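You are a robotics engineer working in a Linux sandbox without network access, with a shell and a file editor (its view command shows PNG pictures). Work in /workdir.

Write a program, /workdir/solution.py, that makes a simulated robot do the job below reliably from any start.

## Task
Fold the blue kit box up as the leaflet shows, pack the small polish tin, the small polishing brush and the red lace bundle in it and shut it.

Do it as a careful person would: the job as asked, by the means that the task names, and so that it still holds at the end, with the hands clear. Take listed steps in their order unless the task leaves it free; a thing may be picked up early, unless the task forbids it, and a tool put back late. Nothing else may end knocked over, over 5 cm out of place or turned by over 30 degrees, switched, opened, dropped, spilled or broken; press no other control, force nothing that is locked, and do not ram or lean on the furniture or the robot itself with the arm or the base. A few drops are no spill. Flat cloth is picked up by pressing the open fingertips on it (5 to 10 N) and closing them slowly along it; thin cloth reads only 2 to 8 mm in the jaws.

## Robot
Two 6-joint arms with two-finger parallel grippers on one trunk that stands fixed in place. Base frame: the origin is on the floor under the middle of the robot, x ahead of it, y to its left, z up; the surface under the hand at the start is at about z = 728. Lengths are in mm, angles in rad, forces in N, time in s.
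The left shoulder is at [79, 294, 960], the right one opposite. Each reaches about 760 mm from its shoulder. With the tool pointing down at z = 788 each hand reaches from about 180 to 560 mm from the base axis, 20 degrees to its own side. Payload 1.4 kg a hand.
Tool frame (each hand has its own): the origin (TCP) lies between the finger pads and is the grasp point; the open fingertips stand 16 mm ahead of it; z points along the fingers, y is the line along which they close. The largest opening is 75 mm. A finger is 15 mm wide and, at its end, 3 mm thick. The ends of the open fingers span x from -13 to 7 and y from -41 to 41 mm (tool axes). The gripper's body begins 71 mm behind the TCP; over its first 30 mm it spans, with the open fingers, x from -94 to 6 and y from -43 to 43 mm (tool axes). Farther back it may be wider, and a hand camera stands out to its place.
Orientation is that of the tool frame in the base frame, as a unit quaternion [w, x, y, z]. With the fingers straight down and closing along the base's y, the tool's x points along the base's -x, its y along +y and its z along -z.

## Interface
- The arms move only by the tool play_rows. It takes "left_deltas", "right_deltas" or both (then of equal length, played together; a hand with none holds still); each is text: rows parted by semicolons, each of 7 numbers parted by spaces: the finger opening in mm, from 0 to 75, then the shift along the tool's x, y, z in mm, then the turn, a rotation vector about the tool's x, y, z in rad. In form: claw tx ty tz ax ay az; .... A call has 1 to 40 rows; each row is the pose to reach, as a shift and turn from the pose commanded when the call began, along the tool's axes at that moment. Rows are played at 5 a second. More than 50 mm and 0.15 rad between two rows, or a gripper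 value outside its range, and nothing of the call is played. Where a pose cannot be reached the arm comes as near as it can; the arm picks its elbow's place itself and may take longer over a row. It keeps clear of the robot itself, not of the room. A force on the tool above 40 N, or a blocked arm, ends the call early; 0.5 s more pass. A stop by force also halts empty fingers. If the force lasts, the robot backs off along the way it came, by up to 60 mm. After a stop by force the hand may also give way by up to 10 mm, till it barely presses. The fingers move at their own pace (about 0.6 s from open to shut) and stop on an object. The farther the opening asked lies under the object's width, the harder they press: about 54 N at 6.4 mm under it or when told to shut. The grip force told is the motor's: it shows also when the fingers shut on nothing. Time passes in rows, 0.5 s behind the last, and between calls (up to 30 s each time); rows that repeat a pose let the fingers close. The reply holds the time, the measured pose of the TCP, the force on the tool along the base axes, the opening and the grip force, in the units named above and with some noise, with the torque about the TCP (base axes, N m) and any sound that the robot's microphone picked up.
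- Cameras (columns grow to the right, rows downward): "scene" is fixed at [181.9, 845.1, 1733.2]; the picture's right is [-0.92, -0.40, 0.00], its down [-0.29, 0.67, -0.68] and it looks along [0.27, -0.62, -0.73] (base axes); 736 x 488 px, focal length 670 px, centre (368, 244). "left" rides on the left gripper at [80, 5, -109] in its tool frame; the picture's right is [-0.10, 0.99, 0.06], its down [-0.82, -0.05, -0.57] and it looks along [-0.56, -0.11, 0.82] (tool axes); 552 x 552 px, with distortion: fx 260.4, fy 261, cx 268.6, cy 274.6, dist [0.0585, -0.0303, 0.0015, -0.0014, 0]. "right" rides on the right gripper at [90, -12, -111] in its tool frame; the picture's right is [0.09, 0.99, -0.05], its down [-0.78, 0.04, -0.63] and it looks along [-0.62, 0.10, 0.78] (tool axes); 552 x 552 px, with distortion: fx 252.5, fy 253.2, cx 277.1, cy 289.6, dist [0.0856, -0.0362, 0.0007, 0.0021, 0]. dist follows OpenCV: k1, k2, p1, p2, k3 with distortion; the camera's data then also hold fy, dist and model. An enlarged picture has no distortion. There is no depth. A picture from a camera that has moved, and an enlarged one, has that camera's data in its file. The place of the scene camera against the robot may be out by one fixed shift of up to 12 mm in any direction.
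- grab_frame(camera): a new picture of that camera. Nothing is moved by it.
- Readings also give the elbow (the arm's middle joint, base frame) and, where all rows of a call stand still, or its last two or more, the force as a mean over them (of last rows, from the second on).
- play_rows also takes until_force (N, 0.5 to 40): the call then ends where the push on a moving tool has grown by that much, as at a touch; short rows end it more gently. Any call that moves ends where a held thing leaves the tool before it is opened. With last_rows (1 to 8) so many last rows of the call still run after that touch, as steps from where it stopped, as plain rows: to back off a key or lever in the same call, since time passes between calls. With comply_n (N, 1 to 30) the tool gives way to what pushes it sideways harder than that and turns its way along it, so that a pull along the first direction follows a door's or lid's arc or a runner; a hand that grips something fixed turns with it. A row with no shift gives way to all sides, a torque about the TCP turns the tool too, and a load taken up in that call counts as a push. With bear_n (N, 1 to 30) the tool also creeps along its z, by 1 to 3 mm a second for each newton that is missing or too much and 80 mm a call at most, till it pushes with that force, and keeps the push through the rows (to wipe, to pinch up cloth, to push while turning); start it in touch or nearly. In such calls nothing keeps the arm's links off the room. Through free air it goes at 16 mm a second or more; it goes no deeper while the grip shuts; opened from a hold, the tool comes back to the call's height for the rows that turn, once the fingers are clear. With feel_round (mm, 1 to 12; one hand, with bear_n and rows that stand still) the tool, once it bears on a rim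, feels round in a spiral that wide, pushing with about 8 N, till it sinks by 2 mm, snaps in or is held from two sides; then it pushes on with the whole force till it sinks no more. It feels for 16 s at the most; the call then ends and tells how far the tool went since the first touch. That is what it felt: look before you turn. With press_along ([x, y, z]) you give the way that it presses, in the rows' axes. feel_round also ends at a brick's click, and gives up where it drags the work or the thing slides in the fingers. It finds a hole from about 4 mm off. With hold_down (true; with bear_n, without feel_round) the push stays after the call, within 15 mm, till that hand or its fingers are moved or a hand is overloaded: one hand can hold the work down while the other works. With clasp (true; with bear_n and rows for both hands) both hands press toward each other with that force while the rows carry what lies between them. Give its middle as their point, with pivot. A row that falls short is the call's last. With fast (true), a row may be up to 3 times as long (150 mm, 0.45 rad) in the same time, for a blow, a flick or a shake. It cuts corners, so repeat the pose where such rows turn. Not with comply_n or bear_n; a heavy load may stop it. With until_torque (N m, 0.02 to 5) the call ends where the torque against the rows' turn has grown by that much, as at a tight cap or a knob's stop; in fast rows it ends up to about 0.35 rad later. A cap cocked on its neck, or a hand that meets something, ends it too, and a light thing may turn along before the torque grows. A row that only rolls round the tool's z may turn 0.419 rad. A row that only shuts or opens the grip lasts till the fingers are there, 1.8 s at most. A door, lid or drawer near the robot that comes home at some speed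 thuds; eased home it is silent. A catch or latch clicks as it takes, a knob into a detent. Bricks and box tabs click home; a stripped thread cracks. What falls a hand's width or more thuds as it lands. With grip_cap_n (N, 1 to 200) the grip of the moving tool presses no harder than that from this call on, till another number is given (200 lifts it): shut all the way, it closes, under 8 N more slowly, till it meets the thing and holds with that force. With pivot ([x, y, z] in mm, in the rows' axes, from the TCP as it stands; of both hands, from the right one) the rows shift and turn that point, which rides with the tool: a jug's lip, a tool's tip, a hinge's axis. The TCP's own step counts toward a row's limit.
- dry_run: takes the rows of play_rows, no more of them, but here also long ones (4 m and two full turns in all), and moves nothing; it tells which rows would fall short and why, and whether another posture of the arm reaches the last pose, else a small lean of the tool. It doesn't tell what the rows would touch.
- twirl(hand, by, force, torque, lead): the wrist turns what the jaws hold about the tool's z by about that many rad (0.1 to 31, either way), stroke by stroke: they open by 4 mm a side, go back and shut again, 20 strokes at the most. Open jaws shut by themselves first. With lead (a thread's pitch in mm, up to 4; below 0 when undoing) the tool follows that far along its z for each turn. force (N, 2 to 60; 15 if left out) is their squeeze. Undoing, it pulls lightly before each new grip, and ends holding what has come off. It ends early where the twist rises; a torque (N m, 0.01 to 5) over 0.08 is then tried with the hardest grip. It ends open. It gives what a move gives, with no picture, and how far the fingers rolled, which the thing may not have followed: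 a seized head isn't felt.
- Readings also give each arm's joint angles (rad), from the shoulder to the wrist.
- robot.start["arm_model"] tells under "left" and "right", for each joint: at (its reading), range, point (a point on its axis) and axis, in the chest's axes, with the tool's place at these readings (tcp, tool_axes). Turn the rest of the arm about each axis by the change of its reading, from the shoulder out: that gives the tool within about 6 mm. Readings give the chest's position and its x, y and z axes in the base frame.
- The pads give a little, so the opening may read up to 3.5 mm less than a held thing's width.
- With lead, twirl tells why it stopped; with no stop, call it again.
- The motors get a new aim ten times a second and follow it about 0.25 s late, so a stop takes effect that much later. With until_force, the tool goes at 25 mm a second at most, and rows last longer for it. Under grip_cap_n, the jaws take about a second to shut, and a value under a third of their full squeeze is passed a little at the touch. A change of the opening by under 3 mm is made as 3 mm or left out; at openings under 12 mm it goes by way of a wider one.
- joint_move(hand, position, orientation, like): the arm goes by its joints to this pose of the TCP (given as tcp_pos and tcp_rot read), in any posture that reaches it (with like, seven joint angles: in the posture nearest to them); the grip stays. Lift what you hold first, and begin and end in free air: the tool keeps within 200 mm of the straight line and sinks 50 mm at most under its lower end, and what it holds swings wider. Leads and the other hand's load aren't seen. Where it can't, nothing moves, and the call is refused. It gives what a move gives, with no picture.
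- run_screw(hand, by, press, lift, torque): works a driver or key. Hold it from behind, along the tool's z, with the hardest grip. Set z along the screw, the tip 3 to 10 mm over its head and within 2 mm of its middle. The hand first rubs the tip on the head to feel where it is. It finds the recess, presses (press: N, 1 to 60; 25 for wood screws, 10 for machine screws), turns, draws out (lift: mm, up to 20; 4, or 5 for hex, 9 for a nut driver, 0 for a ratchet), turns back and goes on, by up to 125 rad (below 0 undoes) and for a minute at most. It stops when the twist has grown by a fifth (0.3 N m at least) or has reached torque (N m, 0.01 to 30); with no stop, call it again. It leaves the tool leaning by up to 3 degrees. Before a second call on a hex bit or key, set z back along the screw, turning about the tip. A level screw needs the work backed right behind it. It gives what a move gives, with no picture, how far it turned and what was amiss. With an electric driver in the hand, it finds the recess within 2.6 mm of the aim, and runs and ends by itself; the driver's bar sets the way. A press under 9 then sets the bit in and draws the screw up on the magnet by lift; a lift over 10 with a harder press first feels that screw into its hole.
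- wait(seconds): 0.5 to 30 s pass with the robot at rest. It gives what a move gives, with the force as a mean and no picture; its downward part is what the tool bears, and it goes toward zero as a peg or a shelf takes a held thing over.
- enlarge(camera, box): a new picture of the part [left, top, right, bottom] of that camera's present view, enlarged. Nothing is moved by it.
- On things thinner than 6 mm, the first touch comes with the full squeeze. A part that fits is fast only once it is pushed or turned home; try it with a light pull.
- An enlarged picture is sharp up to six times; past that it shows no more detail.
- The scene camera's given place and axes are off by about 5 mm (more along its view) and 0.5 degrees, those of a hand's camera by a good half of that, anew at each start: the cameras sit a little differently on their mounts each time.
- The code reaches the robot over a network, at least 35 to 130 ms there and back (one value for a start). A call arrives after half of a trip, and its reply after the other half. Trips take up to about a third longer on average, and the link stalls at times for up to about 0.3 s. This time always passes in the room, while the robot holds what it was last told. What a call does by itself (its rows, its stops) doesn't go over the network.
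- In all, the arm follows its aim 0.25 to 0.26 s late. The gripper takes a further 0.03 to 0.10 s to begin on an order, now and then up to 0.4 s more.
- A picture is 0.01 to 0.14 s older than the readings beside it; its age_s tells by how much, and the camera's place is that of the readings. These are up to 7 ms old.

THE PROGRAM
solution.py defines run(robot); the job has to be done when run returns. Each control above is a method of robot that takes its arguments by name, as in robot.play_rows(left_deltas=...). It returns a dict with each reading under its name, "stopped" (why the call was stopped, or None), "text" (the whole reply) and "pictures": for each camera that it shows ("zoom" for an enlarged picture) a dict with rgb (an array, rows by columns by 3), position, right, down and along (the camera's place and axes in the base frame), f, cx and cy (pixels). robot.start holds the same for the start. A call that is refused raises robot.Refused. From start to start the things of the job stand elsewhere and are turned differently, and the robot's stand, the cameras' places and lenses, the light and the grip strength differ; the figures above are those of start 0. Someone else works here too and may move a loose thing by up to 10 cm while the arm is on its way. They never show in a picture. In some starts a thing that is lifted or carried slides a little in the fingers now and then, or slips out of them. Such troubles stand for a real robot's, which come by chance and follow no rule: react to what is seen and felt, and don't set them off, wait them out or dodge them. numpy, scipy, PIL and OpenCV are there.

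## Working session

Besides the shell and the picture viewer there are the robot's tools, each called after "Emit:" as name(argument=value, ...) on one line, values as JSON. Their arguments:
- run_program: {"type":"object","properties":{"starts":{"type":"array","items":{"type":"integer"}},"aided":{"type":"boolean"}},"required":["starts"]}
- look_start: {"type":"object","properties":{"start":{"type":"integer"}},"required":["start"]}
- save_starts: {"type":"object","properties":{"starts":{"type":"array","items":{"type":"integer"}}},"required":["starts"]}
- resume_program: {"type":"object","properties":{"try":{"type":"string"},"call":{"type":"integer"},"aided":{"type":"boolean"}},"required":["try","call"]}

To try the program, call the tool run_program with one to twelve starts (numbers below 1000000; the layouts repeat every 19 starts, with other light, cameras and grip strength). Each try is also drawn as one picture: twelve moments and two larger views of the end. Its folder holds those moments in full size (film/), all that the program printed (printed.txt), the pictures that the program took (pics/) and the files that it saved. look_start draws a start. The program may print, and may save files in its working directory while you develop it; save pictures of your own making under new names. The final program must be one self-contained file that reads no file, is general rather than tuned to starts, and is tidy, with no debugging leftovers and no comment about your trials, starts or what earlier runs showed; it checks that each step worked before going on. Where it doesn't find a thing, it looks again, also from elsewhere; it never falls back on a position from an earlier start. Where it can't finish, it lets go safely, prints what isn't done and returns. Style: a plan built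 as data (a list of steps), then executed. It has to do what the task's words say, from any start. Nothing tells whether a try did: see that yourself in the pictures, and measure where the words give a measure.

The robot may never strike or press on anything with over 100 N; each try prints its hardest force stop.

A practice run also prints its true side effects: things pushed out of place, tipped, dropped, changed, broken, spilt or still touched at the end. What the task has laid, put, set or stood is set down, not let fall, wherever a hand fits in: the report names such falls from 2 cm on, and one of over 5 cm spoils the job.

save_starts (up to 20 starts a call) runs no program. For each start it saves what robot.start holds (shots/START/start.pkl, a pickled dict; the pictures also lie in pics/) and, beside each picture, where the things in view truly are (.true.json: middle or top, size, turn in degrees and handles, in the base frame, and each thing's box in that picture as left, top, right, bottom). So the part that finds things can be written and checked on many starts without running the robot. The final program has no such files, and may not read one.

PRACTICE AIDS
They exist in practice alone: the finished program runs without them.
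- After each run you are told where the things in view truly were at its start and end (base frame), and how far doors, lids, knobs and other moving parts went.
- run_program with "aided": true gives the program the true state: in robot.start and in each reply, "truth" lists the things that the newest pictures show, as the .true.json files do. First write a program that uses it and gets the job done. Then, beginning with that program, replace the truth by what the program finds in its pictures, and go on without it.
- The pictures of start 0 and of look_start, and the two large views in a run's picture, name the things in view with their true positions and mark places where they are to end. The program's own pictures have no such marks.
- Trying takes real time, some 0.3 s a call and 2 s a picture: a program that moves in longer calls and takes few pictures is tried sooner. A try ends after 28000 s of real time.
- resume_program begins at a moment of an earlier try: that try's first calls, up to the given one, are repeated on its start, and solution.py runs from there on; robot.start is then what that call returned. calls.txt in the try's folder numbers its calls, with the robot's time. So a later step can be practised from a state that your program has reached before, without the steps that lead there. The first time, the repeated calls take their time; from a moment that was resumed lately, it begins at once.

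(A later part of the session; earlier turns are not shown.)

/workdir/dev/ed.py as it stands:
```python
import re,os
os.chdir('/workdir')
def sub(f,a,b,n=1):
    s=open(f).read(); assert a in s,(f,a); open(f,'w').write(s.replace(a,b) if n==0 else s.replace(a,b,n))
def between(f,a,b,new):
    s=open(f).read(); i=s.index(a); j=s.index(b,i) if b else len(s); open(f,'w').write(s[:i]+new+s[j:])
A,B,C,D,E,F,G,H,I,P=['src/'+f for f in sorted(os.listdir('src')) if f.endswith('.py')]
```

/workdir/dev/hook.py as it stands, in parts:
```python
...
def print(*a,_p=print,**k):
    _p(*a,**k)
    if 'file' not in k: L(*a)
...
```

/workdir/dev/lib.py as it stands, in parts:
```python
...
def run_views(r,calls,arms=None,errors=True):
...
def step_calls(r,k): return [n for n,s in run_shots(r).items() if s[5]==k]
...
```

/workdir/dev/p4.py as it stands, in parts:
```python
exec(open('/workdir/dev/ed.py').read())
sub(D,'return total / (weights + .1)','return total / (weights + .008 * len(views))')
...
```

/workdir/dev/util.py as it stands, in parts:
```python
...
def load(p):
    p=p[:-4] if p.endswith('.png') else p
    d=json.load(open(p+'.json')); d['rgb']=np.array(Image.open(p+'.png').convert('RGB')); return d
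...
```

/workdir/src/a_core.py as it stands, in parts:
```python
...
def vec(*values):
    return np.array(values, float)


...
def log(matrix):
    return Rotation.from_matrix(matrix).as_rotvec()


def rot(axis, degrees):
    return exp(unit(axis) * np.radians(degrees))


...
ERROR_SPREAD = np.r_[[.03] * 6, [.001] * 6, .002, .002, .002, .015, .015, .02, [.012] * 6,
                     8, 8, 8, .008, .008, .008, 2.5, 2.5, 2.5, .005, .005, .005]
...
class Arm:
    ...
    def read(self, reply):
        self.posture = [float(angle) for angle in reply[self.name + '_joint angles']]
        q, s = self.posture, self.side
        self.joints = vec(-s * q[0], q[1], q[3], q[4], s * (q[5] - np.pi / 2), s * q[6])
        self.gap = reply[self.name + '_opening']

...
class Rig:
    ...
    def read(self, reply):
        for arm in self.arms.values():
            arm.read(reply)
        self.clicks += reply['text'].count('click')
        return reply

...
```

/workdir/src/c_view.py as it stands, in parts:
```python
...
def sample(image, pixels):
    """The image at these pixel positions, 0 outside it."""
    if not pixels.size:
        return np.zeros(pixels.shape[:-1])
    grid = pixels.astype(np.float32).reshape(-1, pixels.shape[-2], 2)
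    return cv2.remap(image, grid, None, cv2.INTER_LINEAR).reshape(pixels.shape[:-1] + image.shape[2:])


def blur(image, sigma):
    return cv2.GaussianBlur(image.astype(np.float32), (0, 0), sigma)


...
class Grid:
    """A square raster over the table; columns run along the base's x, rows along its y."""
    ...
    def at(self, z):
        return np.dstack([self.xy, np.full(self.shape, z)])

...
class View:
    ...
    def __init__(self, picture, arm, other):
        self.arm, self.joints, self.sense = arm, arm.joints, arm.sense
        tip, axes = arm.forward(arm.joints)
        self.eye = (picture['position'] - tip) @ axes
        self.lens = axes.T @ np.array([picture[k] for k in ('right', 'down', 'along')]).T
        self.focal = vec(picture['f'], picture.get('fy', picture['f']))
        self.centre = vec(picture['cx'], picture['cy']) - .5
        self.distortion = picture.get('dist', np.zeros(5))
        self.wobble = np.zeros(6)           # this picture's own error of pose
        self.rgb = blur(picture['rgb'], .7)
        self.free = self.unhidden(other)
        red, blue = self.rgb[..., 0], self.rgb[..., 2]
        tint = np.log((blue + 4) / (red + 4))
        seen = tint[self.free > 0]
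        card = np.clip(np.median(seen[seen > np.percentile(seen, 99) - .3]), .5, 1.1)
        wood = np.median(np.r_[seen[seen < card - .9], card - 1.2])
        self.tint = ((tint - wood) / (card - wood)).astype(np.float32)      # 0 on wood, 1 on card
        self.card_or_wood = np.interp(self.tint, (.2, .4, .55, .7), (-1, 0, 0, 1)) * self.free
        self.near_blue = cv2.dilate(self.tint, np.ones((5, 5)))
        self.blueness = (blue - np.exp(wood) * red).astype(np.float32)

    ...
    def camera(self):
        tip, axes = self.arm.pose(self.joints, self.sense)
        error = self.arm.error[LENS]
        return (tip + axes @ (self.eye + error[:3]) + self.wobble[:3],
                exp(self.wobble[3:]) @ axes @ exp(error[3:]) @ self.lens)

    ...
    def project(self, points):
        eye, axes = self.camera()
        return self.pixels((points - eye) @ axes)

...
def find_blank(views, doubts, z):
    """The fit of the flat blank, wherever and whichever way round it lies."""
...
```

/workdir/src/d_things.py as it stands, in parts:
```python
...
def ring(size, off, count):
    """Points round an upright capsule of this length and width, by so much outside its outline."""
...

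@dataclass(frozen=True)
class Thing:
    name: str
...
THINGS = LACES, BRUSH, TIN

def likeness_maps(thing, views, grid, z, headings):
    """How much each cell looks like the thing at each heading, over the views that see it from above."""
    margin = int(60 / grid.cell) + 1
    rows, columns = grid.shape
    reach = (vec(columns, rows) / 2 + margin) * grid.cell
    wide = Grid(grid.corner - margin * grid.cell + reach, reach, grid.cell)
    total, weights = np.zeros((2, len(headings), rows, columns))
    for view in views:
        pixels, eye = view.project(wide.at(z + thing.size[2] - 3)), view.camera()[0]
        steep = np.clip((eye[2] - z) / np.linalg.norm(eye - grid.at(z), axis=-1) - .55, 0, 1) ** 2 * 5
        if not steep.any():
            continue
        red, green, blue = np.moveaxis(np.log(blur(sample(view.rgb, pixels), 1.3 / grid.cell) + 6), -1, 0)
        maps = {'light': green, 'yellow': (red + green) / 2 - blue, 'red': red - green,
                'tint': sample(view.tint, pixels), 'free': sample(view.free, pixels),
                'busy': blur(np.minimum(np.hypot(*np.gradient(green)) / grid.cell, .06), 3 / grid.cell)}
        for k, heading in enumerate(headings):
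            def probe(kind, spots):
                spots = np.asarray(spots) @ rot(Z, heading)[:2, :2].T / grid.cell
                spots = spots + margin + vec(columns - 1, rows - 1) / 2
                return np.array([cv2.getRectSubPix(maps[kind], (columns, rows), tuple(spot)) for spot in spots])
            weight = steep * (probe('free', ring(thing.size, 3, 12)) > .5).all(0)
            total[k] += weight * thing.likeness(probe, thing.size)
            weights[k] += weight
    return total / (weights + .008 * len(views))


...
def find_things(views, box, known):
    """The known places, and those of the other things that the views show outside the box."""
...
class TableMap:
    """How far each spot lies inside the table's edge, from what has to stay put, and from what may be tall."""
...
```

```bash
cd /workdir; cat src/g_prepare.py; sed -n 125,320p src/c_view.py
```

```text
# ------------------------------------------------------------ getting ready

GAUGING = [pose((130, 0, 120), aim(0, 0, 20)), pose((130, -40, 60), aim(10, 0, 90)),
           pose((100, 0, 80), aim(45, 20, 20)), pose((130, 150, 70), aim(45, -30, 40)),
           pose((110, 40, 100), aim(35, -50, 40)), pose((110, 30, 50), aim(20, -40, -10))]


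def around(half):
    """Points all along a symmetric outline."""
    corners = np.array(symmetric(half), float)
    return np.concatenate([np.linspace(a, b, 1 + int(np.linalg.norm(b - a) / 20), endpoint=False)
                           for a, b in zip(corners, np.roll(corners, -1, 0))])


BLANK_ZONE = around([(92, -163), (141, -110), (141, 100), (129, 214), (77, 271)])
FINGER_ZONE = around([(92, -163), (165, -115), (165, 115), (129, 214), (77, 271)])
HAND_ZONE = around([(100, -170), (190, -125), (222, -15), (222, 95), (195, 235), (100, 275)])
# Spots on the rim, and the force with which a finger there turns the pinned blank to the left.
RIM_SPOTS = {(132, 178): (-2.7, 0), (85, 253): (-2, -.6), (-118, 119): (0, -2.8),
             (-144, -55): (3, 0), (-95, -134): (1.8, 0), (116, -125): (0, 3)}


def survey(job):
    views = job.look_from(SURVEY, TABLE_FRAME)
    fit = find_blank(views, job.doubts, TABLE_FRAME.origin[2])
    job.box, job.doubts = fit.box, {arm: fit.doubt(arm) for arm in job.doubts}
    job.places = find_things(views, job.box, {})
    seek(job, [SEARCH])
    job.table = TableMap(views, job.box, job.places)
    choose_stations(job)
    choose_turning_point(job)


def choose_stations(job):
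    """Where the box is to stand for the sides, for the front wall and for the lid."""
    def overhang(*corner):
        return table.short(table.inland, origins[:, None] + TABLE_FRAME.spread(symmetric([corner])), 0)

    table = job.table
    origins = Grid((382, 8), 46, 4).xy.reshape(-1, 2)
    crowding = 20 * table.short(table.room, origins[:, None] + TABLE_FRAME.spread(FINGER_ZONE), 10)
    stretch = np.maximum(origins[:, 0] + .35 * np.abs(origins[:, 1] - 10) - 388, 0)
    sides = origins[np.argmin(np.linalg.norm(origins - (406, 10), axis=1) + crowding
                              + 4 * overhang(40, -105) + 10 * overhang(165, -15))]
    lid = origins[np.argmin(np.linalg.norm(origins - sides, axis=1) + crowding + 10 * stretch + 15 * overhang(95, -62))]
    spots = {'sides': sides, 'front': (max(sides[0], 406), sides[1]), 'lid': lid}
    job.stations = {name: Box((*spot, job.box.origin[2]), -90) for name, spot in spots.items()}


def way_through(start, turning_point, end):
    """Poses of the blank as it slides to the turning point, turns there and slides on."""
    turn, via = wrap(end.yaw - start.yaw), vec(*turning_point, start.origin[2])
    return ([start.with_middle(middle, start.yaw) for middle in np.linspace(start.middle, via, 4)]
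            + [start.with_middle(via, start.yaw + part) for part in np.linspace(0, turn, 2 + int(abs(turn) / 10))]
            + [start.with_middle(middle, end.yaw) for middle in np.linspace(via, end.middle, 4)])


def choose_turning_point(job):
    def cost(point):
        swept = np.concatenate([box.spread(BLANK_ZONE) for box in way_through(start, point, end)[1:]])
        return (30 * table.short(table.room, swept, 15) + 10 * table.short(table.inland, point[None], 90)
                + 5 * max(np.linalg.norm(point - (420, 0)) - 130, 0) + 20 * max(350 - point[0], 0)
                + table.short(things, swept, 10)
                + np.hypot(np.linalg.norm(point - start.middle[:2]), np.linalg.norm(point - end.middle[:2])))

    table, start, end = job.table, job.box, job.stations['sides']
    things = table.away_from(job.outlines())
    job.turning_point = min(Grid((start.middle + end.middle) / 2, 120, 12).xy.reshape(-1, 2), key=cost)


def parking_places(job, thing, needed):
    """For each hand, the best free places near the thing."""
    table, place = job.table, job.places[thing]
    others = table.away_from(job.outlines(thing))
    spots, found = Grid((440, 0), vec(190, 560), 8).xy.reshape(-1, 2), {hand: [] for hand in HANDS}
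    for heading in place.heading + np.arange(0, 180, 30):
        outlines = spots[:, None] + Place(np.zeros(3), heading).outline(thing)
        cost = (np.linalg.norm(spots - place.at[:2], axis=1) + .2 * abs(wrap(2 * (heading - place.heading)))
                + 30 * table.short(needed, outlines, 12) + 30 * table.short(table.inland, outlines, 30)
                + 30 * table.short(np.minimum(table.room, others), outlines, 22)
                + 5 * table.short(table.headroom, outlines, 60))
        for hand, arm in job.arms.items():
            total = cost + 10 * np.maximum(np.abs(np.linalg.norm(spots - arm.foot[:2], axis=1) - 370) - 130, 0)
            found[hand].append((total.min(), spots[total.argmin()], heading))
    ranked = {hand: sorted(options, key=lambda option: option[0]) for hand, options in found.items()}
    return {hand: [Place(vec(*spot, place.at[2]), heading + turn) for cost, spot, heading in options
                   for turn in (0, 180) if cost < options[0][0] + 120] for hand, options in ranked.items()}


def make_room(job, thing):
    """Sets the thing aside if it lies where the blank or the hands will pass."""
    seek(job)
    way = way_through(job.box, job.turning_point, job.stations['sides'])
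    needed = job.table.away_from([box.spread(BLANK_ZONE) for box in way]
                                 + [box.spread(HAND_ZONE) for box in job.stations.values()])
    if job.table.short(needed, job.places[thing].outline(thing), 3):
        move_thing(job, thing, parking_places(job, thing, needed), LOW, 16)


def touching(job, hand, point, axes, force=(0, 0, 0)):
    axes = placed(TABLE_FRAME, hand, pose(Z, axes)).axes
    return job.arms[hand].eased(pose(vec(*point[:2], job.box.origin[2]), axes, 0, force))


def lean_of(goal):
    return np.degrees(np.arccos(min(-goal.axes[2, 2], 1)))


def stroke(job, hand, goals, press):
    """Draws the fingertips through the goals while they press down."""
    arm, end = job.arms[hand], goals[-1].shifted()
    path = [goals[0].shifted(), replace(goals[0], force=-press * Z)]
    for last, goal in zip(goals, goals[1:]):
        force = goal.force + press * (.5 * unit(goal.tip - last.tip) - Z)
        path += [replace(last.towards(goal, .3), force=force), replace(goal, force=force)]
    job.rig.move({hand: path}, step=12, hold=3)
    for _ in range(3):
        lag = limit((end.tip - arm.pose()[0]) * (1, 1, 0), 15)
        if np.linalg.norm(lag) > 4 and arm.strain(arm.goal.shifted(lag)) < 14:
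            job.rig.move({hand: [replace(arm.goal, tip=arm.goal.tip + lag)]}, step=6, hold=2)
    job.rig.move({hand: [replace(end, force=-.6 * press * Z), end, end.shifted(20 * Z)]})


def drag_blank(job, shift):
    """One hand presses on the blank, near its middle, and draws it along."""
    middle = job.box.middle[:2] + 20 * unit(shift)
    hand = LEFT if middle[1] + shift[1] / 2 > 0 else RIGHT
    ways = [[touching(job, hand, middle + (ahead, 0) + share * shift, aim(10, 0, 30)) for share in (0, 1.08)]
            for ahead in (0, 25, -25, 50, -50, 75, -75)]
    goals = min(ways, key=lambda way: sum(job.arms[hand].strain(goal) + max(lean_of(goal) - 16, 0) for goal in way))
    job.rig.travel({hand: goals[0].shifted(15 * Z), OTHER[hand]: placed(TABLE_FRAME, OTHER[hand], ASIDE)},
                   job.box.origin[2] + 70)
    stroke(job, hand, goals, 10)


def turn_blank(job, by):
    """One hand pins the blank's middle while the other pushes its rim round, as far as is easy."""
    def option(hand, spot, share):
        arm, helper = job.arms[hand], job.arms[OTHER[hand]]
        stages = [box.with_middle(box.middle, box.yaw + turn)
                  for turn in np.linspace(-4 * way, share * by, 2 + int(abs(share * by) / 10))]
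        points = np.array([stage.spread(vec(*spot) * (way, 1)) for stage in stages])
        goals = [touching(job, hand, point, aim(0, 0, 90), stage.axes[:, :2] * (way, 1) @ RIM_SPOTS[spot])
                 for point, stage in zip(points, stages)]
        pin = touching(job, helper.name, box.middle, aim(35, 0, 30))
        room = min(clearance(arm.balls(goal), helper.balls(pin)) for goal in goals)
        aside = (arm.side * (points[:, 1] - box.middle[1])).min()
        cost = (job.table.short(job.table.inland, points, 20) + max(map(arm.strain, goals)) + helper.strain(pin)
                + 2 * max(22 - room, 0) + max(map(lean_of, goals)) - 10 * share - .08 * aside
                + 25 * job.setbacks[hand, spot])
        return cost, hand, spot, goals, pin

    box, way = job.box, np.sign(by)
    options = [option(*choice) for choice in product(HANDS, RIM_SPOTS, (1, .7, .4))]
    _, hand, spot, goals, pin = min(options, key=lambda choice: choice[0])
    with job.trying(hand, spot):
        job.rig.travel({hand: goals[0].shifted(15 * Z), OTHER[hand]: pin.shifted(15 * Z)}, box.origin[2] + 70)
        job.hold_down(OTHER[hand], 8)
        job.rig.move({hand: [goals[0].shifted()]}, step=6, hold=0)
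        level = job.feel_table(hand)
        stroke(job, hand, [replace(goal, tip=goal.tip + level * Z) for goal in goals], 2.5)
        job.ease_off(OTHER[hand])


def find_blank_again(job):
    ahead = np.clip(job.box.middle[0] - 40, 330, 420)
    views = job.look_from([pose((140, ahead, 170), aim(0, 0, 15))], TABLE_FRAME)
    job.box = refit_box(match_silhouette(job.box, views, 170, range(-69, 70, 3))[0], views)


def bring_blank(job, name):
    """Draws the blank to where it has room to turn, turns it and draws it on to a station."""
    station = job.stations[name]
    for slack in np.linspace(1, 2.2, 16):
        find_blank_again(job)
        turn = wrap(station.yaw - job.box.yaw)
        shift = (station.middle[:2] if abs(turn) < 15 else job.turning_point) - job.box.middle[:2]
        if abs(turn) > 3 * slack and np.linalg.norm(shift) < 30:
            turn_blank(job, np.clip(turn, -62, 62))
        elif np.linalg.norm(shift) > 6 * slack:
            drag_blank(job, limit(shift, 140))
        else:
            job.station = name
            return
    raise Failed('the flat box does not follow the hands')


def gauge(job):
    """Learns from pictures of the blank, and by touching it, where the fingertips truly are."""
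    fit = fit_blank(job.box, job.look_from(GAUGING, job.box, 50), job.doubts, 3)
    job.travel(both(pose((120, 0, 15), aim())), 50)
    job.move(both([pose((120, 0, 0), aim()), pose((120, 0, 0), aim(), 0, -3 * Z)]), step=5, hold=3)
    for arm in job.arms.values():
        fit.touch(arm, CARD - .3)
    job.doubts = {arm: fit.doubt(arm) for arm in job.doubts}
    job.move(both([pose((120, 0, CARD), aim()), pose((120, 0, 25), aim())]))


def match_silhouette(box, views, reach, turns):
    """The box, shifted and turned so that it covers most blue and least else in the views."""
    grid = Grid(box.origin, reach + 290, 5)
    stencil, best = Grid(box.origin, 290, 5), (-np.inf, box)
    maps = [sample(np.interp(v.tint, (.2, .45, .65, .85), (-1, -.2, -.2, 1)).astype(np.float32) * v.free,
                   v.project(grid.at(box.origin[2]))) for v in views]
    for turn in turns:
        turned = Box(box.origin, wrap(box.yaw + turn), box.angles)
        solids = turned.solids()
        cuts = np.cumsum([len(solid) for solid in solids])[:-1]
        score = sum(cv2.matchTemplate(
            image, stencil.paint(np.split(v.shadow(np.concatenate(solids), box.origin[2]), cuts)), cv2.TM_CCORR)
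            for v, image in zip(views, maps))
        _, top, _, cell = cv2.minMaxLoc(score)
        if top > best[0]:
            turned.origin[:2] += vec(*cell) * grid.cell - reach
            best = top, turned
    return best[1], best[0] * grid.cell ** 2


def support(box, views, names=PANELS, reach=2):
    """Counts the edge points of these panels: due, seen, missed on the silhouette, and without any blue near."""
    counts = np.zeros(4)
    for view in views:
        points, out, _, outermost = box.edges(view, names)
        pixels = view.project(points)
        met = view.find_edges(pixels, out, reach)[1]
        counts += len(points), met.sum(), (outermost & ~met).sum(), (sample(view.near_blue, pixels) < .55).sum()
    return counts


def covered_blue(box, view):
    """How many more pixels of card than of wood lie within the box's silhouette."""
    silhouette = np.zeros(view.free.shape, np.uint8)
    for solid in box.solids():
        fill(silhouette, view.project(solid))
    return view.card_or_wood[silhouette > 0].sum()


def merit(box, views, names=PANELS, reach=2):
    return support(box, views, names, reach) @ (-.1, .8, -.5, -1) + .02 * sum(covered_blue(box, view) for view in views)


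def scan_crease(box, views, crease, reluctance):
    """If the views do not bear out the crease's angle, sets it to the one that they bear out best."""
    names, guess, merits = [n for n in PANELS if crease in lineage(n)], box.angles[crease], {}
    due, met = support(box, views, names)[:2]
    if met < .7 * due - 3:
        for box.angles[crease] in np.arange(-24, 125, 4):
            merits[box.angles[crease]] = merit(box, views, names, 3) - reluctance * abs(box.angles[crease] - guess)
        box.angles[crease] = float(max(merits, key=merits.get))


class Fit:
    """Least squares over the box, each view's wobble and, if asked for, the errors of both arms."""

    def __init__(self, box, views, spread, doubts=None):
        self.box, self.views = box, views
        self.arms = list(doubts or ())
        blocks = [np.diag(np.r_[spread] ** 2.0), *(doubts or {}).values()]
        blocks += [np.diag((WOBBLE if doubts else 2 * WOBBLE) ** 2)] * len(views)
        ends = np.cumsum([len(block) for block in blocks])
        self.parts = {key: slice(a, b) for key, a, b in zip([box, *self.arms, *views], [0, *ends], ends)}
        self.prior = self.weight = block_diag(*map(np.linalg.inv, blocks))
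        self.change = np.zeros(ends[-1])

    def slopes(self, view, points, out, owners):
        """How far each point moves along its way in the picture, for each unknown."""
        pixels = view.project(points + np.r_[np.zeros((1, 3)), .01 * np.eye(3)][:, None])
        pull = 100 * ((pixels[1:] - pixels[0]) * out).sum(-1).T
        slopes, frames = np.zeros((len(points), len(self.change))), self.box.frames()
        slopes[:, :3], slopes[:, 3] = pull, np.radians(np.cross(points - self.box.origin, pull)[:, 2])
        for k, crease in enumerate(CREASES):
            (turn, shift), panel = frames[crease], PANELS[crease]
            moved = np.isin(owners, [n for n in PANELS if crease in lineage(n)])
            levers = points - turn @ panel.point - shift
            slopes[:, 4 + k] = moved * np.radians(np.cross(levers, pull) @ turn @ panel.axis)
        slopes[:, self.parts[view]] = -np.c_[pull, np.cross(points - view.camera()[0], pull)]
        if self.arms:
            sensitivity = view.arm.sensitivity(view.joints, view.sense, view.camera()[0])
            slopes[:, self.parts[view.arm]] = slopes[:, self.parts[view]] @ sensitivity
        return slopes

    def solve(self, slopes, misses, scale):
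        """One robust step that moves the points by their misses."""
        slopes, misses, step = np.concatenate(slopes), np.concatenate(misses), np.zeros(len(self.change))
        for width in (3 * scale, 1.5 * scale, scale, scale):
            weighted = slopes.T * (.1 / width ** 2 / (1 + ((misses - slopes @ step) / width) ** 2) ** 2)
            self.weight = self.prior + weighted @ slopes
            step = np.linalg.solve(self.weight, weighted @ misses - self.prior @ self.change)
        self.apply(step)

    def apply(self, step):
        self.change = self.change + step
        self.box.origin, self.box.yaw = self.box.origin + step[:3], self.box.yaw + step[3]
        for crease, more in zip(CREASES, step[4:]):
            self.box.angles[crease] += more
        for arm in self.arms:
            arm.error = arm.error + step[self.parts[arm]]
        for view in self.views:
            view.wobble = view.wobble + step[self.parts[view]]

    def undo(self):
        self.apply(-self.change)

    def doubt(self, arm):
        return np.linalg.inv(self.weight)[self.parts[arm], self.parts[arm]]

    def touch(self, arm, height):
        """Takes in that the fingertips now stand this high over the table."""
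        tip, slope = arm.pose()[0], np.zeros(len(self.change))
        slope[2] = -1
        slope[self.parts[arm]][:LENS.start] = arm.sensitivity(arm.joints, arm.sense, tip)[2, :LENS.start]
        self.weight = self.weight + np.outer(slope, slope) / .3 ** 2
        self.apply(np.linalg.solve(self.weight, slope) * (self.box.origin[2] + height - tip[2]) / .3 ** 2)

    def pull_to(self, sightings):
        """Roughly brings the box to where each view by itself shows it."""
        aims = {view: view.project(np.concatenate(seen.solids())) for view, seen in sightings.items()}
        for _ in range(4):
            slopes, misses = [], []
            for view, aim in aims.items():
                keep = sample(view.free, aim) > .5
                points = np.concatenate(self.box.solids())[keep]
                for way in np.eye(2):
                    slopes.append(self.slopes(view, points, way, np.array(['floor'] * len(points))))
                    misses.append((aim[keep] - view.project(points)) @ way)
            self.solve(slopes, misses, max(8, np.abs(np.concatenate(misses)).mean()))

    def follow_edges(self, reaches):
        for reach in reaches:
            slopes, misses = [], []
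            for view in self.views:
                points, out, owners, _ = self.box.edges(view)
                miss, met = view.find_edges(view.project(points), out, reach)
                slopes.append(self.slopes(view, points[met], out[met], owners[met]))
                misses.append(miss[met])
            self.solve(slopes, misses, max(reach / 4, .7))


def fit_blank(guess, views, doubts, z_spread):
    """Fits the flat blank, which lies near the guess, together with the errors of the arms."""
    sightings = {view: match_silhouette(guess, [view], 60, range(-12, 13, 3)) for view in views}
    sightings = {view: box for view, (box, area) in sightings.items() if area > 9000}
    fit = Fit(guess, list(sightings), [300, 300, z_spread, 60] + [.01] * len(CREASES), doubts)
    if sightings:
        fit.pull_to(sightings)
        fit.follow_edges((16, 12, 8, 5, 3, 3))
    return fit


def find_blank(views, doubts, z):
    """The fit of the flat blank, wherever and whichever way round it lies."""
    first = match_silhouette(Box((420, 0, z), 0), views, 320, range(0, 360, 6))[0]
    second = match_silhouette(first.with_middle(first.middle, first.yaw + 180), views, 60, range(-12, 13, 6))[0]
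    merits = []
    for guess in first, second:
        fit = fit_blank(guess, views, doubts, 8)
        merits.append(support(guess, views)[1])
        fit.undo()
    if max(merits) < 200:
        raise Failed('the flat box is not seen')
    return fit_blank((first, second)[np.argmax(merits)], views, doubts, 8)


def refit_box(box, views, loose=(), locked=()):
    """The box, drawn onto the edges near it."""
    box = Box(box.origin, box.yaw, box.angles)
    for view in views:
        view.wobble = np.zeros(6)
    spreads = [10 if crease in loose else .01 if crease in locked else 4 for crease in CREASES]
    Fit(box, views, [6, 6, .3, 3] + spreads).follow_edges((10, 7, 5, 3, 3))
    return box


def measure_box(last, views, expected, locked):
    """The box as the views show it: folded as expected, as before or sprung half way back; in its place or moved."""
    fits = []
    for moved, shares in (False, (0, 1)), (False, (.55,)), (True, (0, 1)):
        for share in shares if expected else shares[1:]:
            guess = Box(last.origin, last.yaw, {crease: angle + share * (expected.get(crease, angle) - angle)
                                                for crease, angle in last.angles.items()})
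            if moved:
                guess = match_silhouette(guess, views, 150, range(-69, 70, 3))[0]
            box = refit_box(guess, views, expected, locked)
            fits.append(Box(box.origin, box.yaw, box.angles))
            for crease in [crease for crease in CREASES if crease not in locked]:
                scan_crease(box, views, crease, .04 if crease in expected else .15)
            fits.append(refit_box(box, views, (), locked))
        best = max(fits[::-1], key=lambda fit: merit(fit, views))
        due, met = support(best, views)[:2]
        if met > max(.75 * due, 100):
            break
    return best if met > max(.45 * due, 100) else None
```

```bash
cd /workdir; cat dev/hook.py; cat dev/mk.py; sed -n 1,40p src/a_core.py
```

```text
# ---- dev hook
import pickle,base64,io,types,sys,time,resource,faulthandler
np.set_printoptions(precision=1,suppress=True,linewidth=200)
SHORT=lambda n:''.join(w[0] for w in n.split())
TNAME=lambda c:'blue kit box '+c.replace('wing','lid wing').replace('flap','lid flap')
NAMES={'polish tin':'small polish tin','polishing brush':'small polishing brush','lace bundle':'red lace bundle'}
class D: pass
def L(*a): print(*a,file=D.log,flush=True)
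def print(*a,_p=print,**k):
    _p(*a,**k)
    if 'file' not in k: L(*a)
class Count:
    def __init__(s,r): s.r=r; s.n=0; s.start=r.start; s.Refused=r.Refused; s.truth={}; s.note(r.start); s.clock=0
    def note(s,r):
        s.seen={t['name']:t for t in r.get('truth') or []}; s.truth.update(s.seen); s.clock=r.get('clock',s.__dict__.get('clock'))
        for h in HANDS:
            if h+'_force' in r: s.__dict__.setdefault('force',{})[h]=np.linalg.norm(r[h+'_force'])
        for l in r.get('text','').split('\n'):
            if 'heard' in l or 'stopped' in l or 'out of reach' in l: L('  >>',l[:260])
        return r
    def __getattr__(s,k):
        def f(**kw): s.n+=1; return s.note(getattr(s.r,k)(**kw))
        return f
class P(pickle.Pickler):
    def persistent_id(s,o):
        if isinstance(o,Count): return 'robot'
        if isinstance(o,(type,types.FunctionType)) and globals().get(o.__name__) is o: return o.__name__
        if isinstance(o,Thing): return [k for k in ('TIN','BRUSH','LACES') if globals()[k] is o][0]
class U(pickle.Unpickler):
    def persistent_load(s,k): return D.robot if k=='robot' else globals()[k]
def dumps(o):
    import zlib
    f=io.BytesIO(); P(f,4).dump(o); return zlib.compress(f.getvalue())
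def true_box(job):
    T=D.robot.truth; b=T.get('blue kit box')
    if not b: return None
    yaw=b['yaw']; ax=D.robot.seen.get('blue kit box front wall',{}).get('axis')
    if ax: yaw+=wrap(np.degrees(np.arctan2(ax[1],ax[0]))+180-yaw)
    return Box((*b['centre'][:2],b['foot_top_z'][0]),yaw,{c:T.get(TNAME(c),{}).get('now',0) for c in CREASES})
def compare(job,tag=''):
    t=true_box(job); b=job.box
    if b is None: return
    if t is None: return L('  fit',tag,b.origin,'%.1f'%b.yaw,' '.join('%s=%.0f'%(SHORT(c),b.angles[c]) for c in CREASES if abs(b.angles[c])>2))
    L('  fit',tag,t.origin,'%.1f'%t.yaw,'err',b.origin-t.origin,'%.1f'%wrap(b.yaw-t.yaw),' '.join('%s=%.0f'%(SHORT(c),t.angles[c])+('(%+.0f)'%(b.angles[c]-t.angles[c]) if abs(b.angles[c]-t.angles[c])>2.5 else '') for c in CREASES if abs(t.angles[c])>2 or abs(b.angles[c])>2.5))
def wrapm(cls,name):
    def deco(f):
        old=getattr(cls,name); setattr(cls,name,lambda s,*a,**k:f(old,s,*a,**k))
    return deco
@wrapm(Rig,'move')
def _(old,rig,paths,*a,**k):
    job=D.job; fr=sys._getframe(2); who=[]
    while fr and fr.f_code.co_name not in('succeeds','attempt','run'):
        if fr.f_code.co_name not in('move','go','to','<lambda>','_'): who.append(fr.f_code.co_name[:9])
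        fr=fr.f_back
    fine=subdivide({h:a.goal for h,a in rig.arms.items()},paths,20,.1); B={h:[rig.arms[h].balls(g) for g in fine[h]] for h in fine}; n=len(next(iter(B.values()))); warn=''
    bc=min(body_clearance(b) for h in B for b in B[h]); ac=min(clearance(*[B[h][i] if h in B else rig.arms[h].balls(rig.arms[h].goal) for h in HANDS]) for i in range(n))
    if bc<3: warn+=' !!body%.0f'%bc
    if ac<0: warn+=' !!arms%.0f'%ac
    for h in fine:
        q=np.array([rig.arms[h].solve(g) for g in fine[h]]); ex=np.maximum(q-JOINT_HIGH,JOINT_LOW-q).max(0)
        if ex.max()>0: warn+=' !!%sJ%d+%.2f'%(h[0],ex.argmax()+1,ex.max())
    try: old(rig,paths,*a,**k)
    finally:
        s=''
        if job.box is not None:
            for h in paths:
                a=rig.arms[h]; r=lambda v:','.join('%.0f'%x for x in v)
                s+=' %s(%s lag %s%s g%.1f)'%(h[0],r(job.where(h)),r(job.local(h,a.goal.tip-a.pose()[0])),' F '+r(job.local(h,a.goal.force)) if a.goal.force.any() else '',a.gap)
        warn+=''.join(' !!%sF%.0f'%(h[0],f) for h,f in D.robot.force.items() if f>36.5)
        s+=''.join(' %sF%.0f'%(h[0],f) for h,f in D.robot.force.items() if 28<f<=36.5)
        t=true_box(job)
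        if t:
            s+=''.join(' %s=%.0f'%(SHORT(c),t.angles[c]) for c in CREASES if abs(t.angles[c]-D.last.angles[c])>1.5)
            for c in CREASES:
                if abs(t.angles[c]-D.last.angles[c])>1.5: D.last.angles[c]=t.angles[c]
            if np.linalg.norm((t.origin-D.last.origin)[:2])>1.5 or abs(t.yaw-D.last.yaw)>1: s+=' box%.0f,%.0f,%.1f'%(*t.origin[:2],t.yaw); D.last.origin,D.last.yaw=t.origin,t.yaw
        L('   ',D.robot.n,who[0] if who else '',s.replace('-0,','0,').replace('-0 ','0 ')+warn)
@wrapm(View,'__init__')
def _(old,v,pic,arm,other):
    old(v,pic,arm,other); v.n=D.robot.n
    D.shots[D.robot.n]=(arm.name,{k:x for k,x in pic.items() if k!='rgb'},{a.name:(a.joints,a.sense,a.gap,a.error) for a in (arm,other)},dict(D.robot.truth),dict(D.robot.seen),D.k,D.job.box and (D.job.box.origin.copy(),D.job.box.yaw,dict(D.job.box.angles)))
    pickle.dump(D.shots,open('shots.pkl','wb'))
@wrapm(Job,'look')
def _(old,job,expected):
    D.looks[D.robot.n]=expected; pickle.dump(D.looks,open('looks.pkl','wb'))
    r=old(job,expected); compare(job,D.robot.n); t=true_box(job)
    if CHEAT and t: job.box=Box((*t.origin[:2]+job.__dict__.setdefault('off',job.box.origin[:2]-t.origin[:2]),job.box.origin[2]),t.yaw+job.__dict__.setdefault('offy',job.box.yaw-t.yaw),t.angles)
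    return r
_attempt=attempt
def attempt(job,step):
    D.job=job; D.k=k=PLAN.index(step); L('##',k,step.name,'t=%.0f'%D.robot.clock,'cpu %.0f'%time.process_time(),'rss %.0f'%(resource.getrusage(resource.RUSAGE_SELF).ru_maxrss/1024))
    if k>=STOP: raise StopIteration
    r=_attempt(job,step); compare(job,'end')
    if k==0: L('  stations',[s.origin[:2] for s in job.stations.values()],job.turning_point)
    open(f'ck{k+1}_{D.robot.n}.pkl','wb').write(dumps(job)); return r
def run(robot):
    import zlib
    D.log=open('log.txt','w'); faulthandler.enable(D.log); D.robot=robot=Count(robot); D.last=Box((0,0,0),0); D.shots={}; D.looks={}; k=0
    if STATE: job=U(io.BytesIO(zlib.decompress(base64.b64decode(STATE)))).load(); robot.n,k=STATE_AT
    else: job=Job(robot)
    if not hasattr(job,'station'): job.station=None if k<5 else 'sides' if k<12 else 'front' if k<17 else 'lid'
    try: execute(job,PLAN[k:])
    except StopIteration: pass
    L('## end t=%.0f'%robot.clock,'calls',robot.n)
_find_thing=find_thing
def find_thing(thing,views,grid,z,*a):
    p=_find_thing(thing,views,grid,z,*a); t=D.robot.truth.get(NAMES[thing.name])
    L('  find',thing.name,len(views),p and (p.at[:2],int(p.heading)),t and (t['centre'],t['yaw']),p and t and (p.at-t['centre'])[:2]); return p
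"""mk.py [extra dev files] [@run:step] [:stop] [final] -> solution.py from src/*.py (+ hook.py unless 'final')"""
import sys,base64,glob,re
src=''.join(open(f).read() for f in sorted(glob.glob('/workdir/src/[a-z]_*.py'))); st='\nSTATE=None\n'; stop=99
for a in sys.argv[1:]:
    if a[0]=='@':
        r,k=a[1:].split(':'); r,_,n=r.partition('.'); d=glob.glob(f'/workdir/runs/{int(r):03d}_*'+(f'start{n}' if n else ''))[0]; f=glob.glob(f'{d}/ck{k}_*.pkl')[0]; n=int(re.findall(r'_(\d+)\.pkl',f)[0])
        st=f'\nSTATE={base64.b64encode(open(f,"rb").read())!r}\nSTATE_AT=({n},{k})\n'; print('resume',d.split('/')[-1],'call',n)
    elif a[0]==':': stop=int(a[1:])
    elif a=='cheat': pass
    elif a!='final': src+=open(f'/workdir/dev/{a}.py').read()
if 'final' not in sys.argv: src+=open('/workdir/dev/hook.py').read()+st+f'STOP={stop}\nCHEAT={"cheat" in sys.argv}\n'
open('/workdir/solution.py','w').write(src); compile(src,'s','exec')
"""Folds a flat mailer box, packs three shoe-care things in it and shuts it."""
from collections import Counter
from contextlib import contextmanager, suppress
from dataclasses import dataclass, field, replace
from itertools import product

import cv2
import numpy as np
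from scipy.linalg import block_diag
from scipy.spatial.transform import Rotation

LEFT, RIGHT = HANDS = ('left', 'right')
OTHER = {LEFT: RIGHT, RIGHT: LEFT}
SIDE = {LEFT: 1.0, RIGHT: -1.0}
X, Y, Z = np.eye(3)


class Failed(Exception):
    """A step did not have the effect that it should have."""


class Slipped(Failed):
    """A move ended because something has left the jaws."""


# ---------------------------------------------------------------- geometry

def vec(*values):
    return np.array(values, float)


def unit(v):
    return np.asarray(v, float) / np.linalg.norm(v)


def exp(turn):
    return cv2.Rodrigues(np.asarray(turn, float))[0]


def log(matrix):
```

```bash
cd /workdir; grep '^##' runs/089_start305/log.txt | head -8; grep '^##' runs/080_start304/log.txt | sed -n '1,3p;26,27p'; cat > /tmp/e.py <<'EOF'
exec(open('/workdir/dev/ed.py').read())
between(D,"def likeness_maps","@dataclass\nclass Place",'''def feature_maps(view, grid, z):
    """What the view shows over each cell of the grid, at the level z."""
    pixels = view.project(grid.at(z))
    red, green, blue = np.moveaxis(np.log(blur(sample(view.rgb, pixels), 1.3 / grid.cell) + 6), -1, 0)
    return {'light': green.copy(), 'yellow': (red + green) / 2 - blue, 'red': red - green,
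            'tint': sample(view.tint, pixels), 'free': sample(view.free, pixels),
            'busy': blur(np.minimum(np.hypot(*np.gradient(green)) / grid.cell, .06), 3 / grid.cell)}


def likeness_maps(thing, views, grid, z, headings):
    """How much each cell looks like the thing at each heading, over the views that see it from above."""
    def probe(kind, spots):
        middle = margin + vec(left, top) + vec(columns - 1, rows - 1) / 2
        spots = middle + np.asarray(spots) @ rot(Z, heading)[:2, :2].T / grid.cell
        return np.array([cv2.getRectSubPix(maps[kind], (columns, rows), tuple(spot)) for spot in spots])

    margin = int(60 / grid.cell) + 1
    reach = (vec(*grid.shape[::-1]) / 2 + margin) * grid.cell
    wide = Grid(grid.corner - margin * grid.cell + reach, reach, grid.cell)
    total, weights = np.zeros((2, len(headings), *grid.shape), np.float32)
    for view in views:
        maps, eye = feature_maps(view, wide, z + thing.size[2] - 3), view.camera()[0]
        steep = np.clip((eye[2] - z) / np.linalg.norm(eye - grid.at(z), axis=-1) - .55, 0, 1) ** 2 * 5
        left, top, columns, rows = cv2.boundingRect(np.uint8(steep * maps['free'][margin:-margin, margin:-margin] > 0))
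        window = np.s_[top:top + rows, left:left + columns]
        for k, heading in enumerate(headings if rows else ()):
            weight = steep[window] * (probe('free', ring(thing.size, 3, 12)) > .5).all(0)
            total[k][window] += weight * thing.likeness(probe, thing.size)
            weights[k][window] += weight
    return total / (weights + .008 * len(views))


''')
sub(C,"self.card_or_wood = np.interp(self.tint, (.2, .4, .55, .7), (-1, 0, 0, 1)) * self.free","self.card_or_wood = np.interp(self.tint, (.2, .4, .55, .7), (-1, 0, 0, 1)).astype(np.float32) * self.free")
EOF
cat > dev/t46.py <<'EOF'
exec(open('/workdir/dev/lib.py').read())
import resource
rss=lambda: resource.getrusage(resource.RUSAGE_SELF).ru_maxrss//1024
print('start',rss()); arms,V=run_views('80.304',step_calls('80.304',0)[:12]); print('views',rss())
fit=find_blank(V,{a:np.diag(ERROR_SPREAD**2) for a in arms.values()},730); print('blank',rss()); out=[]
for th in THINGS:
    t0=time.time(); m=likeness_maps(th,V,Grid((490,20),vec(310,570),3),fit.box.origin[2],np.arange(0,180,180 if th.round else 10)); out.append(m.max(0)); del m; print(th.name,rss(),'%.1fs'%(time.time()-t0))
P=find_things(V,fit.box,{}); print(rss(),[(p.at,p.heading) for p in P.values()]); TableMap(V,fit.box,P); print('table',rss())
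np.save('/tmp/%s.npy'%sys.argv[1],out)
EOF
cd dev; python3 t46.py old; python3 /tmp/e.py; python3 t46.py new; python3 -c "
import numpy as np; a,b=np.load('/tmp/old.npy'),np.load('/tmp/new.npy'); print(abs(a-b).max(axis=(1,2)))"; awk 'length>120{print FILENAME": "FNR}' ../src/*.py
```

```text
## 0 look over the table t=0 cpu 0 rss 85
## 1 set the lace bundle out of the way t=85 cpu 44 rss 391
## 2 set the polishing brush out of the way t=85 cpu 44 rss 391
## 3 set the polish tin out of the way t=139 cpu 45 rss 391
## 4 bring the flat box in front of the robot t=169 cpu 46 rss 391
## 5 gauge the hands against the box t=230 cpu 49 rss 391
## 6 fold the right side up t=262 cpu 52 rss 391
## 7 fold the left side up t=340 cpu 59 rss 391
## 0 look over the table t=0 cpu 0 rss 91
## 1 set the lace bundle out of the way t=23 cpu 34 rss 380
## 2 set the polishing brush out of the way t=75 cpu 34 rss 380
## 25 take the hands clear t=1278 cpu 225 rss 380
## end t=1288 calls 529
start 88
views 249
blank 264
lace bundle 313 1.7s
polishing brush 398 36.9s
polish tin 398 1.1s
398 [(array([422. , 262. , 732.4]), np.int64(126)), (array([ 356. , -144. ,  732.4]), np.int64(60)), (array([578. , 345. , 732.4]), np.int64(-4))]
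table 398
start 88
views 223
blank 237
lace bundle 253 0.9s
polishing brush 317 15.6s
polish tin 317 0.5s
317 [(array([422. , 262. , 732.4]), np.int64(126)), (array([ 356. , -144. ,  732.4]), np.int64(60)), (array([578. , 345. , 732.4]), np.int64(-4))]
table 317
[1.52984532e-06 3.69848208e-04 1.91139095e-05]
```

```bash
cd /workdir; python3 dev/mk.py final; mkdir -p bak/g; cp src/*.py bak/g/; cp solution.py bak/g/solution_final.py; wc -l solution.py; python3 -m pyflakes solution.py 2>&1 | head
```

```text
2090 solution.py
python3.13: No module named pyflakes
```

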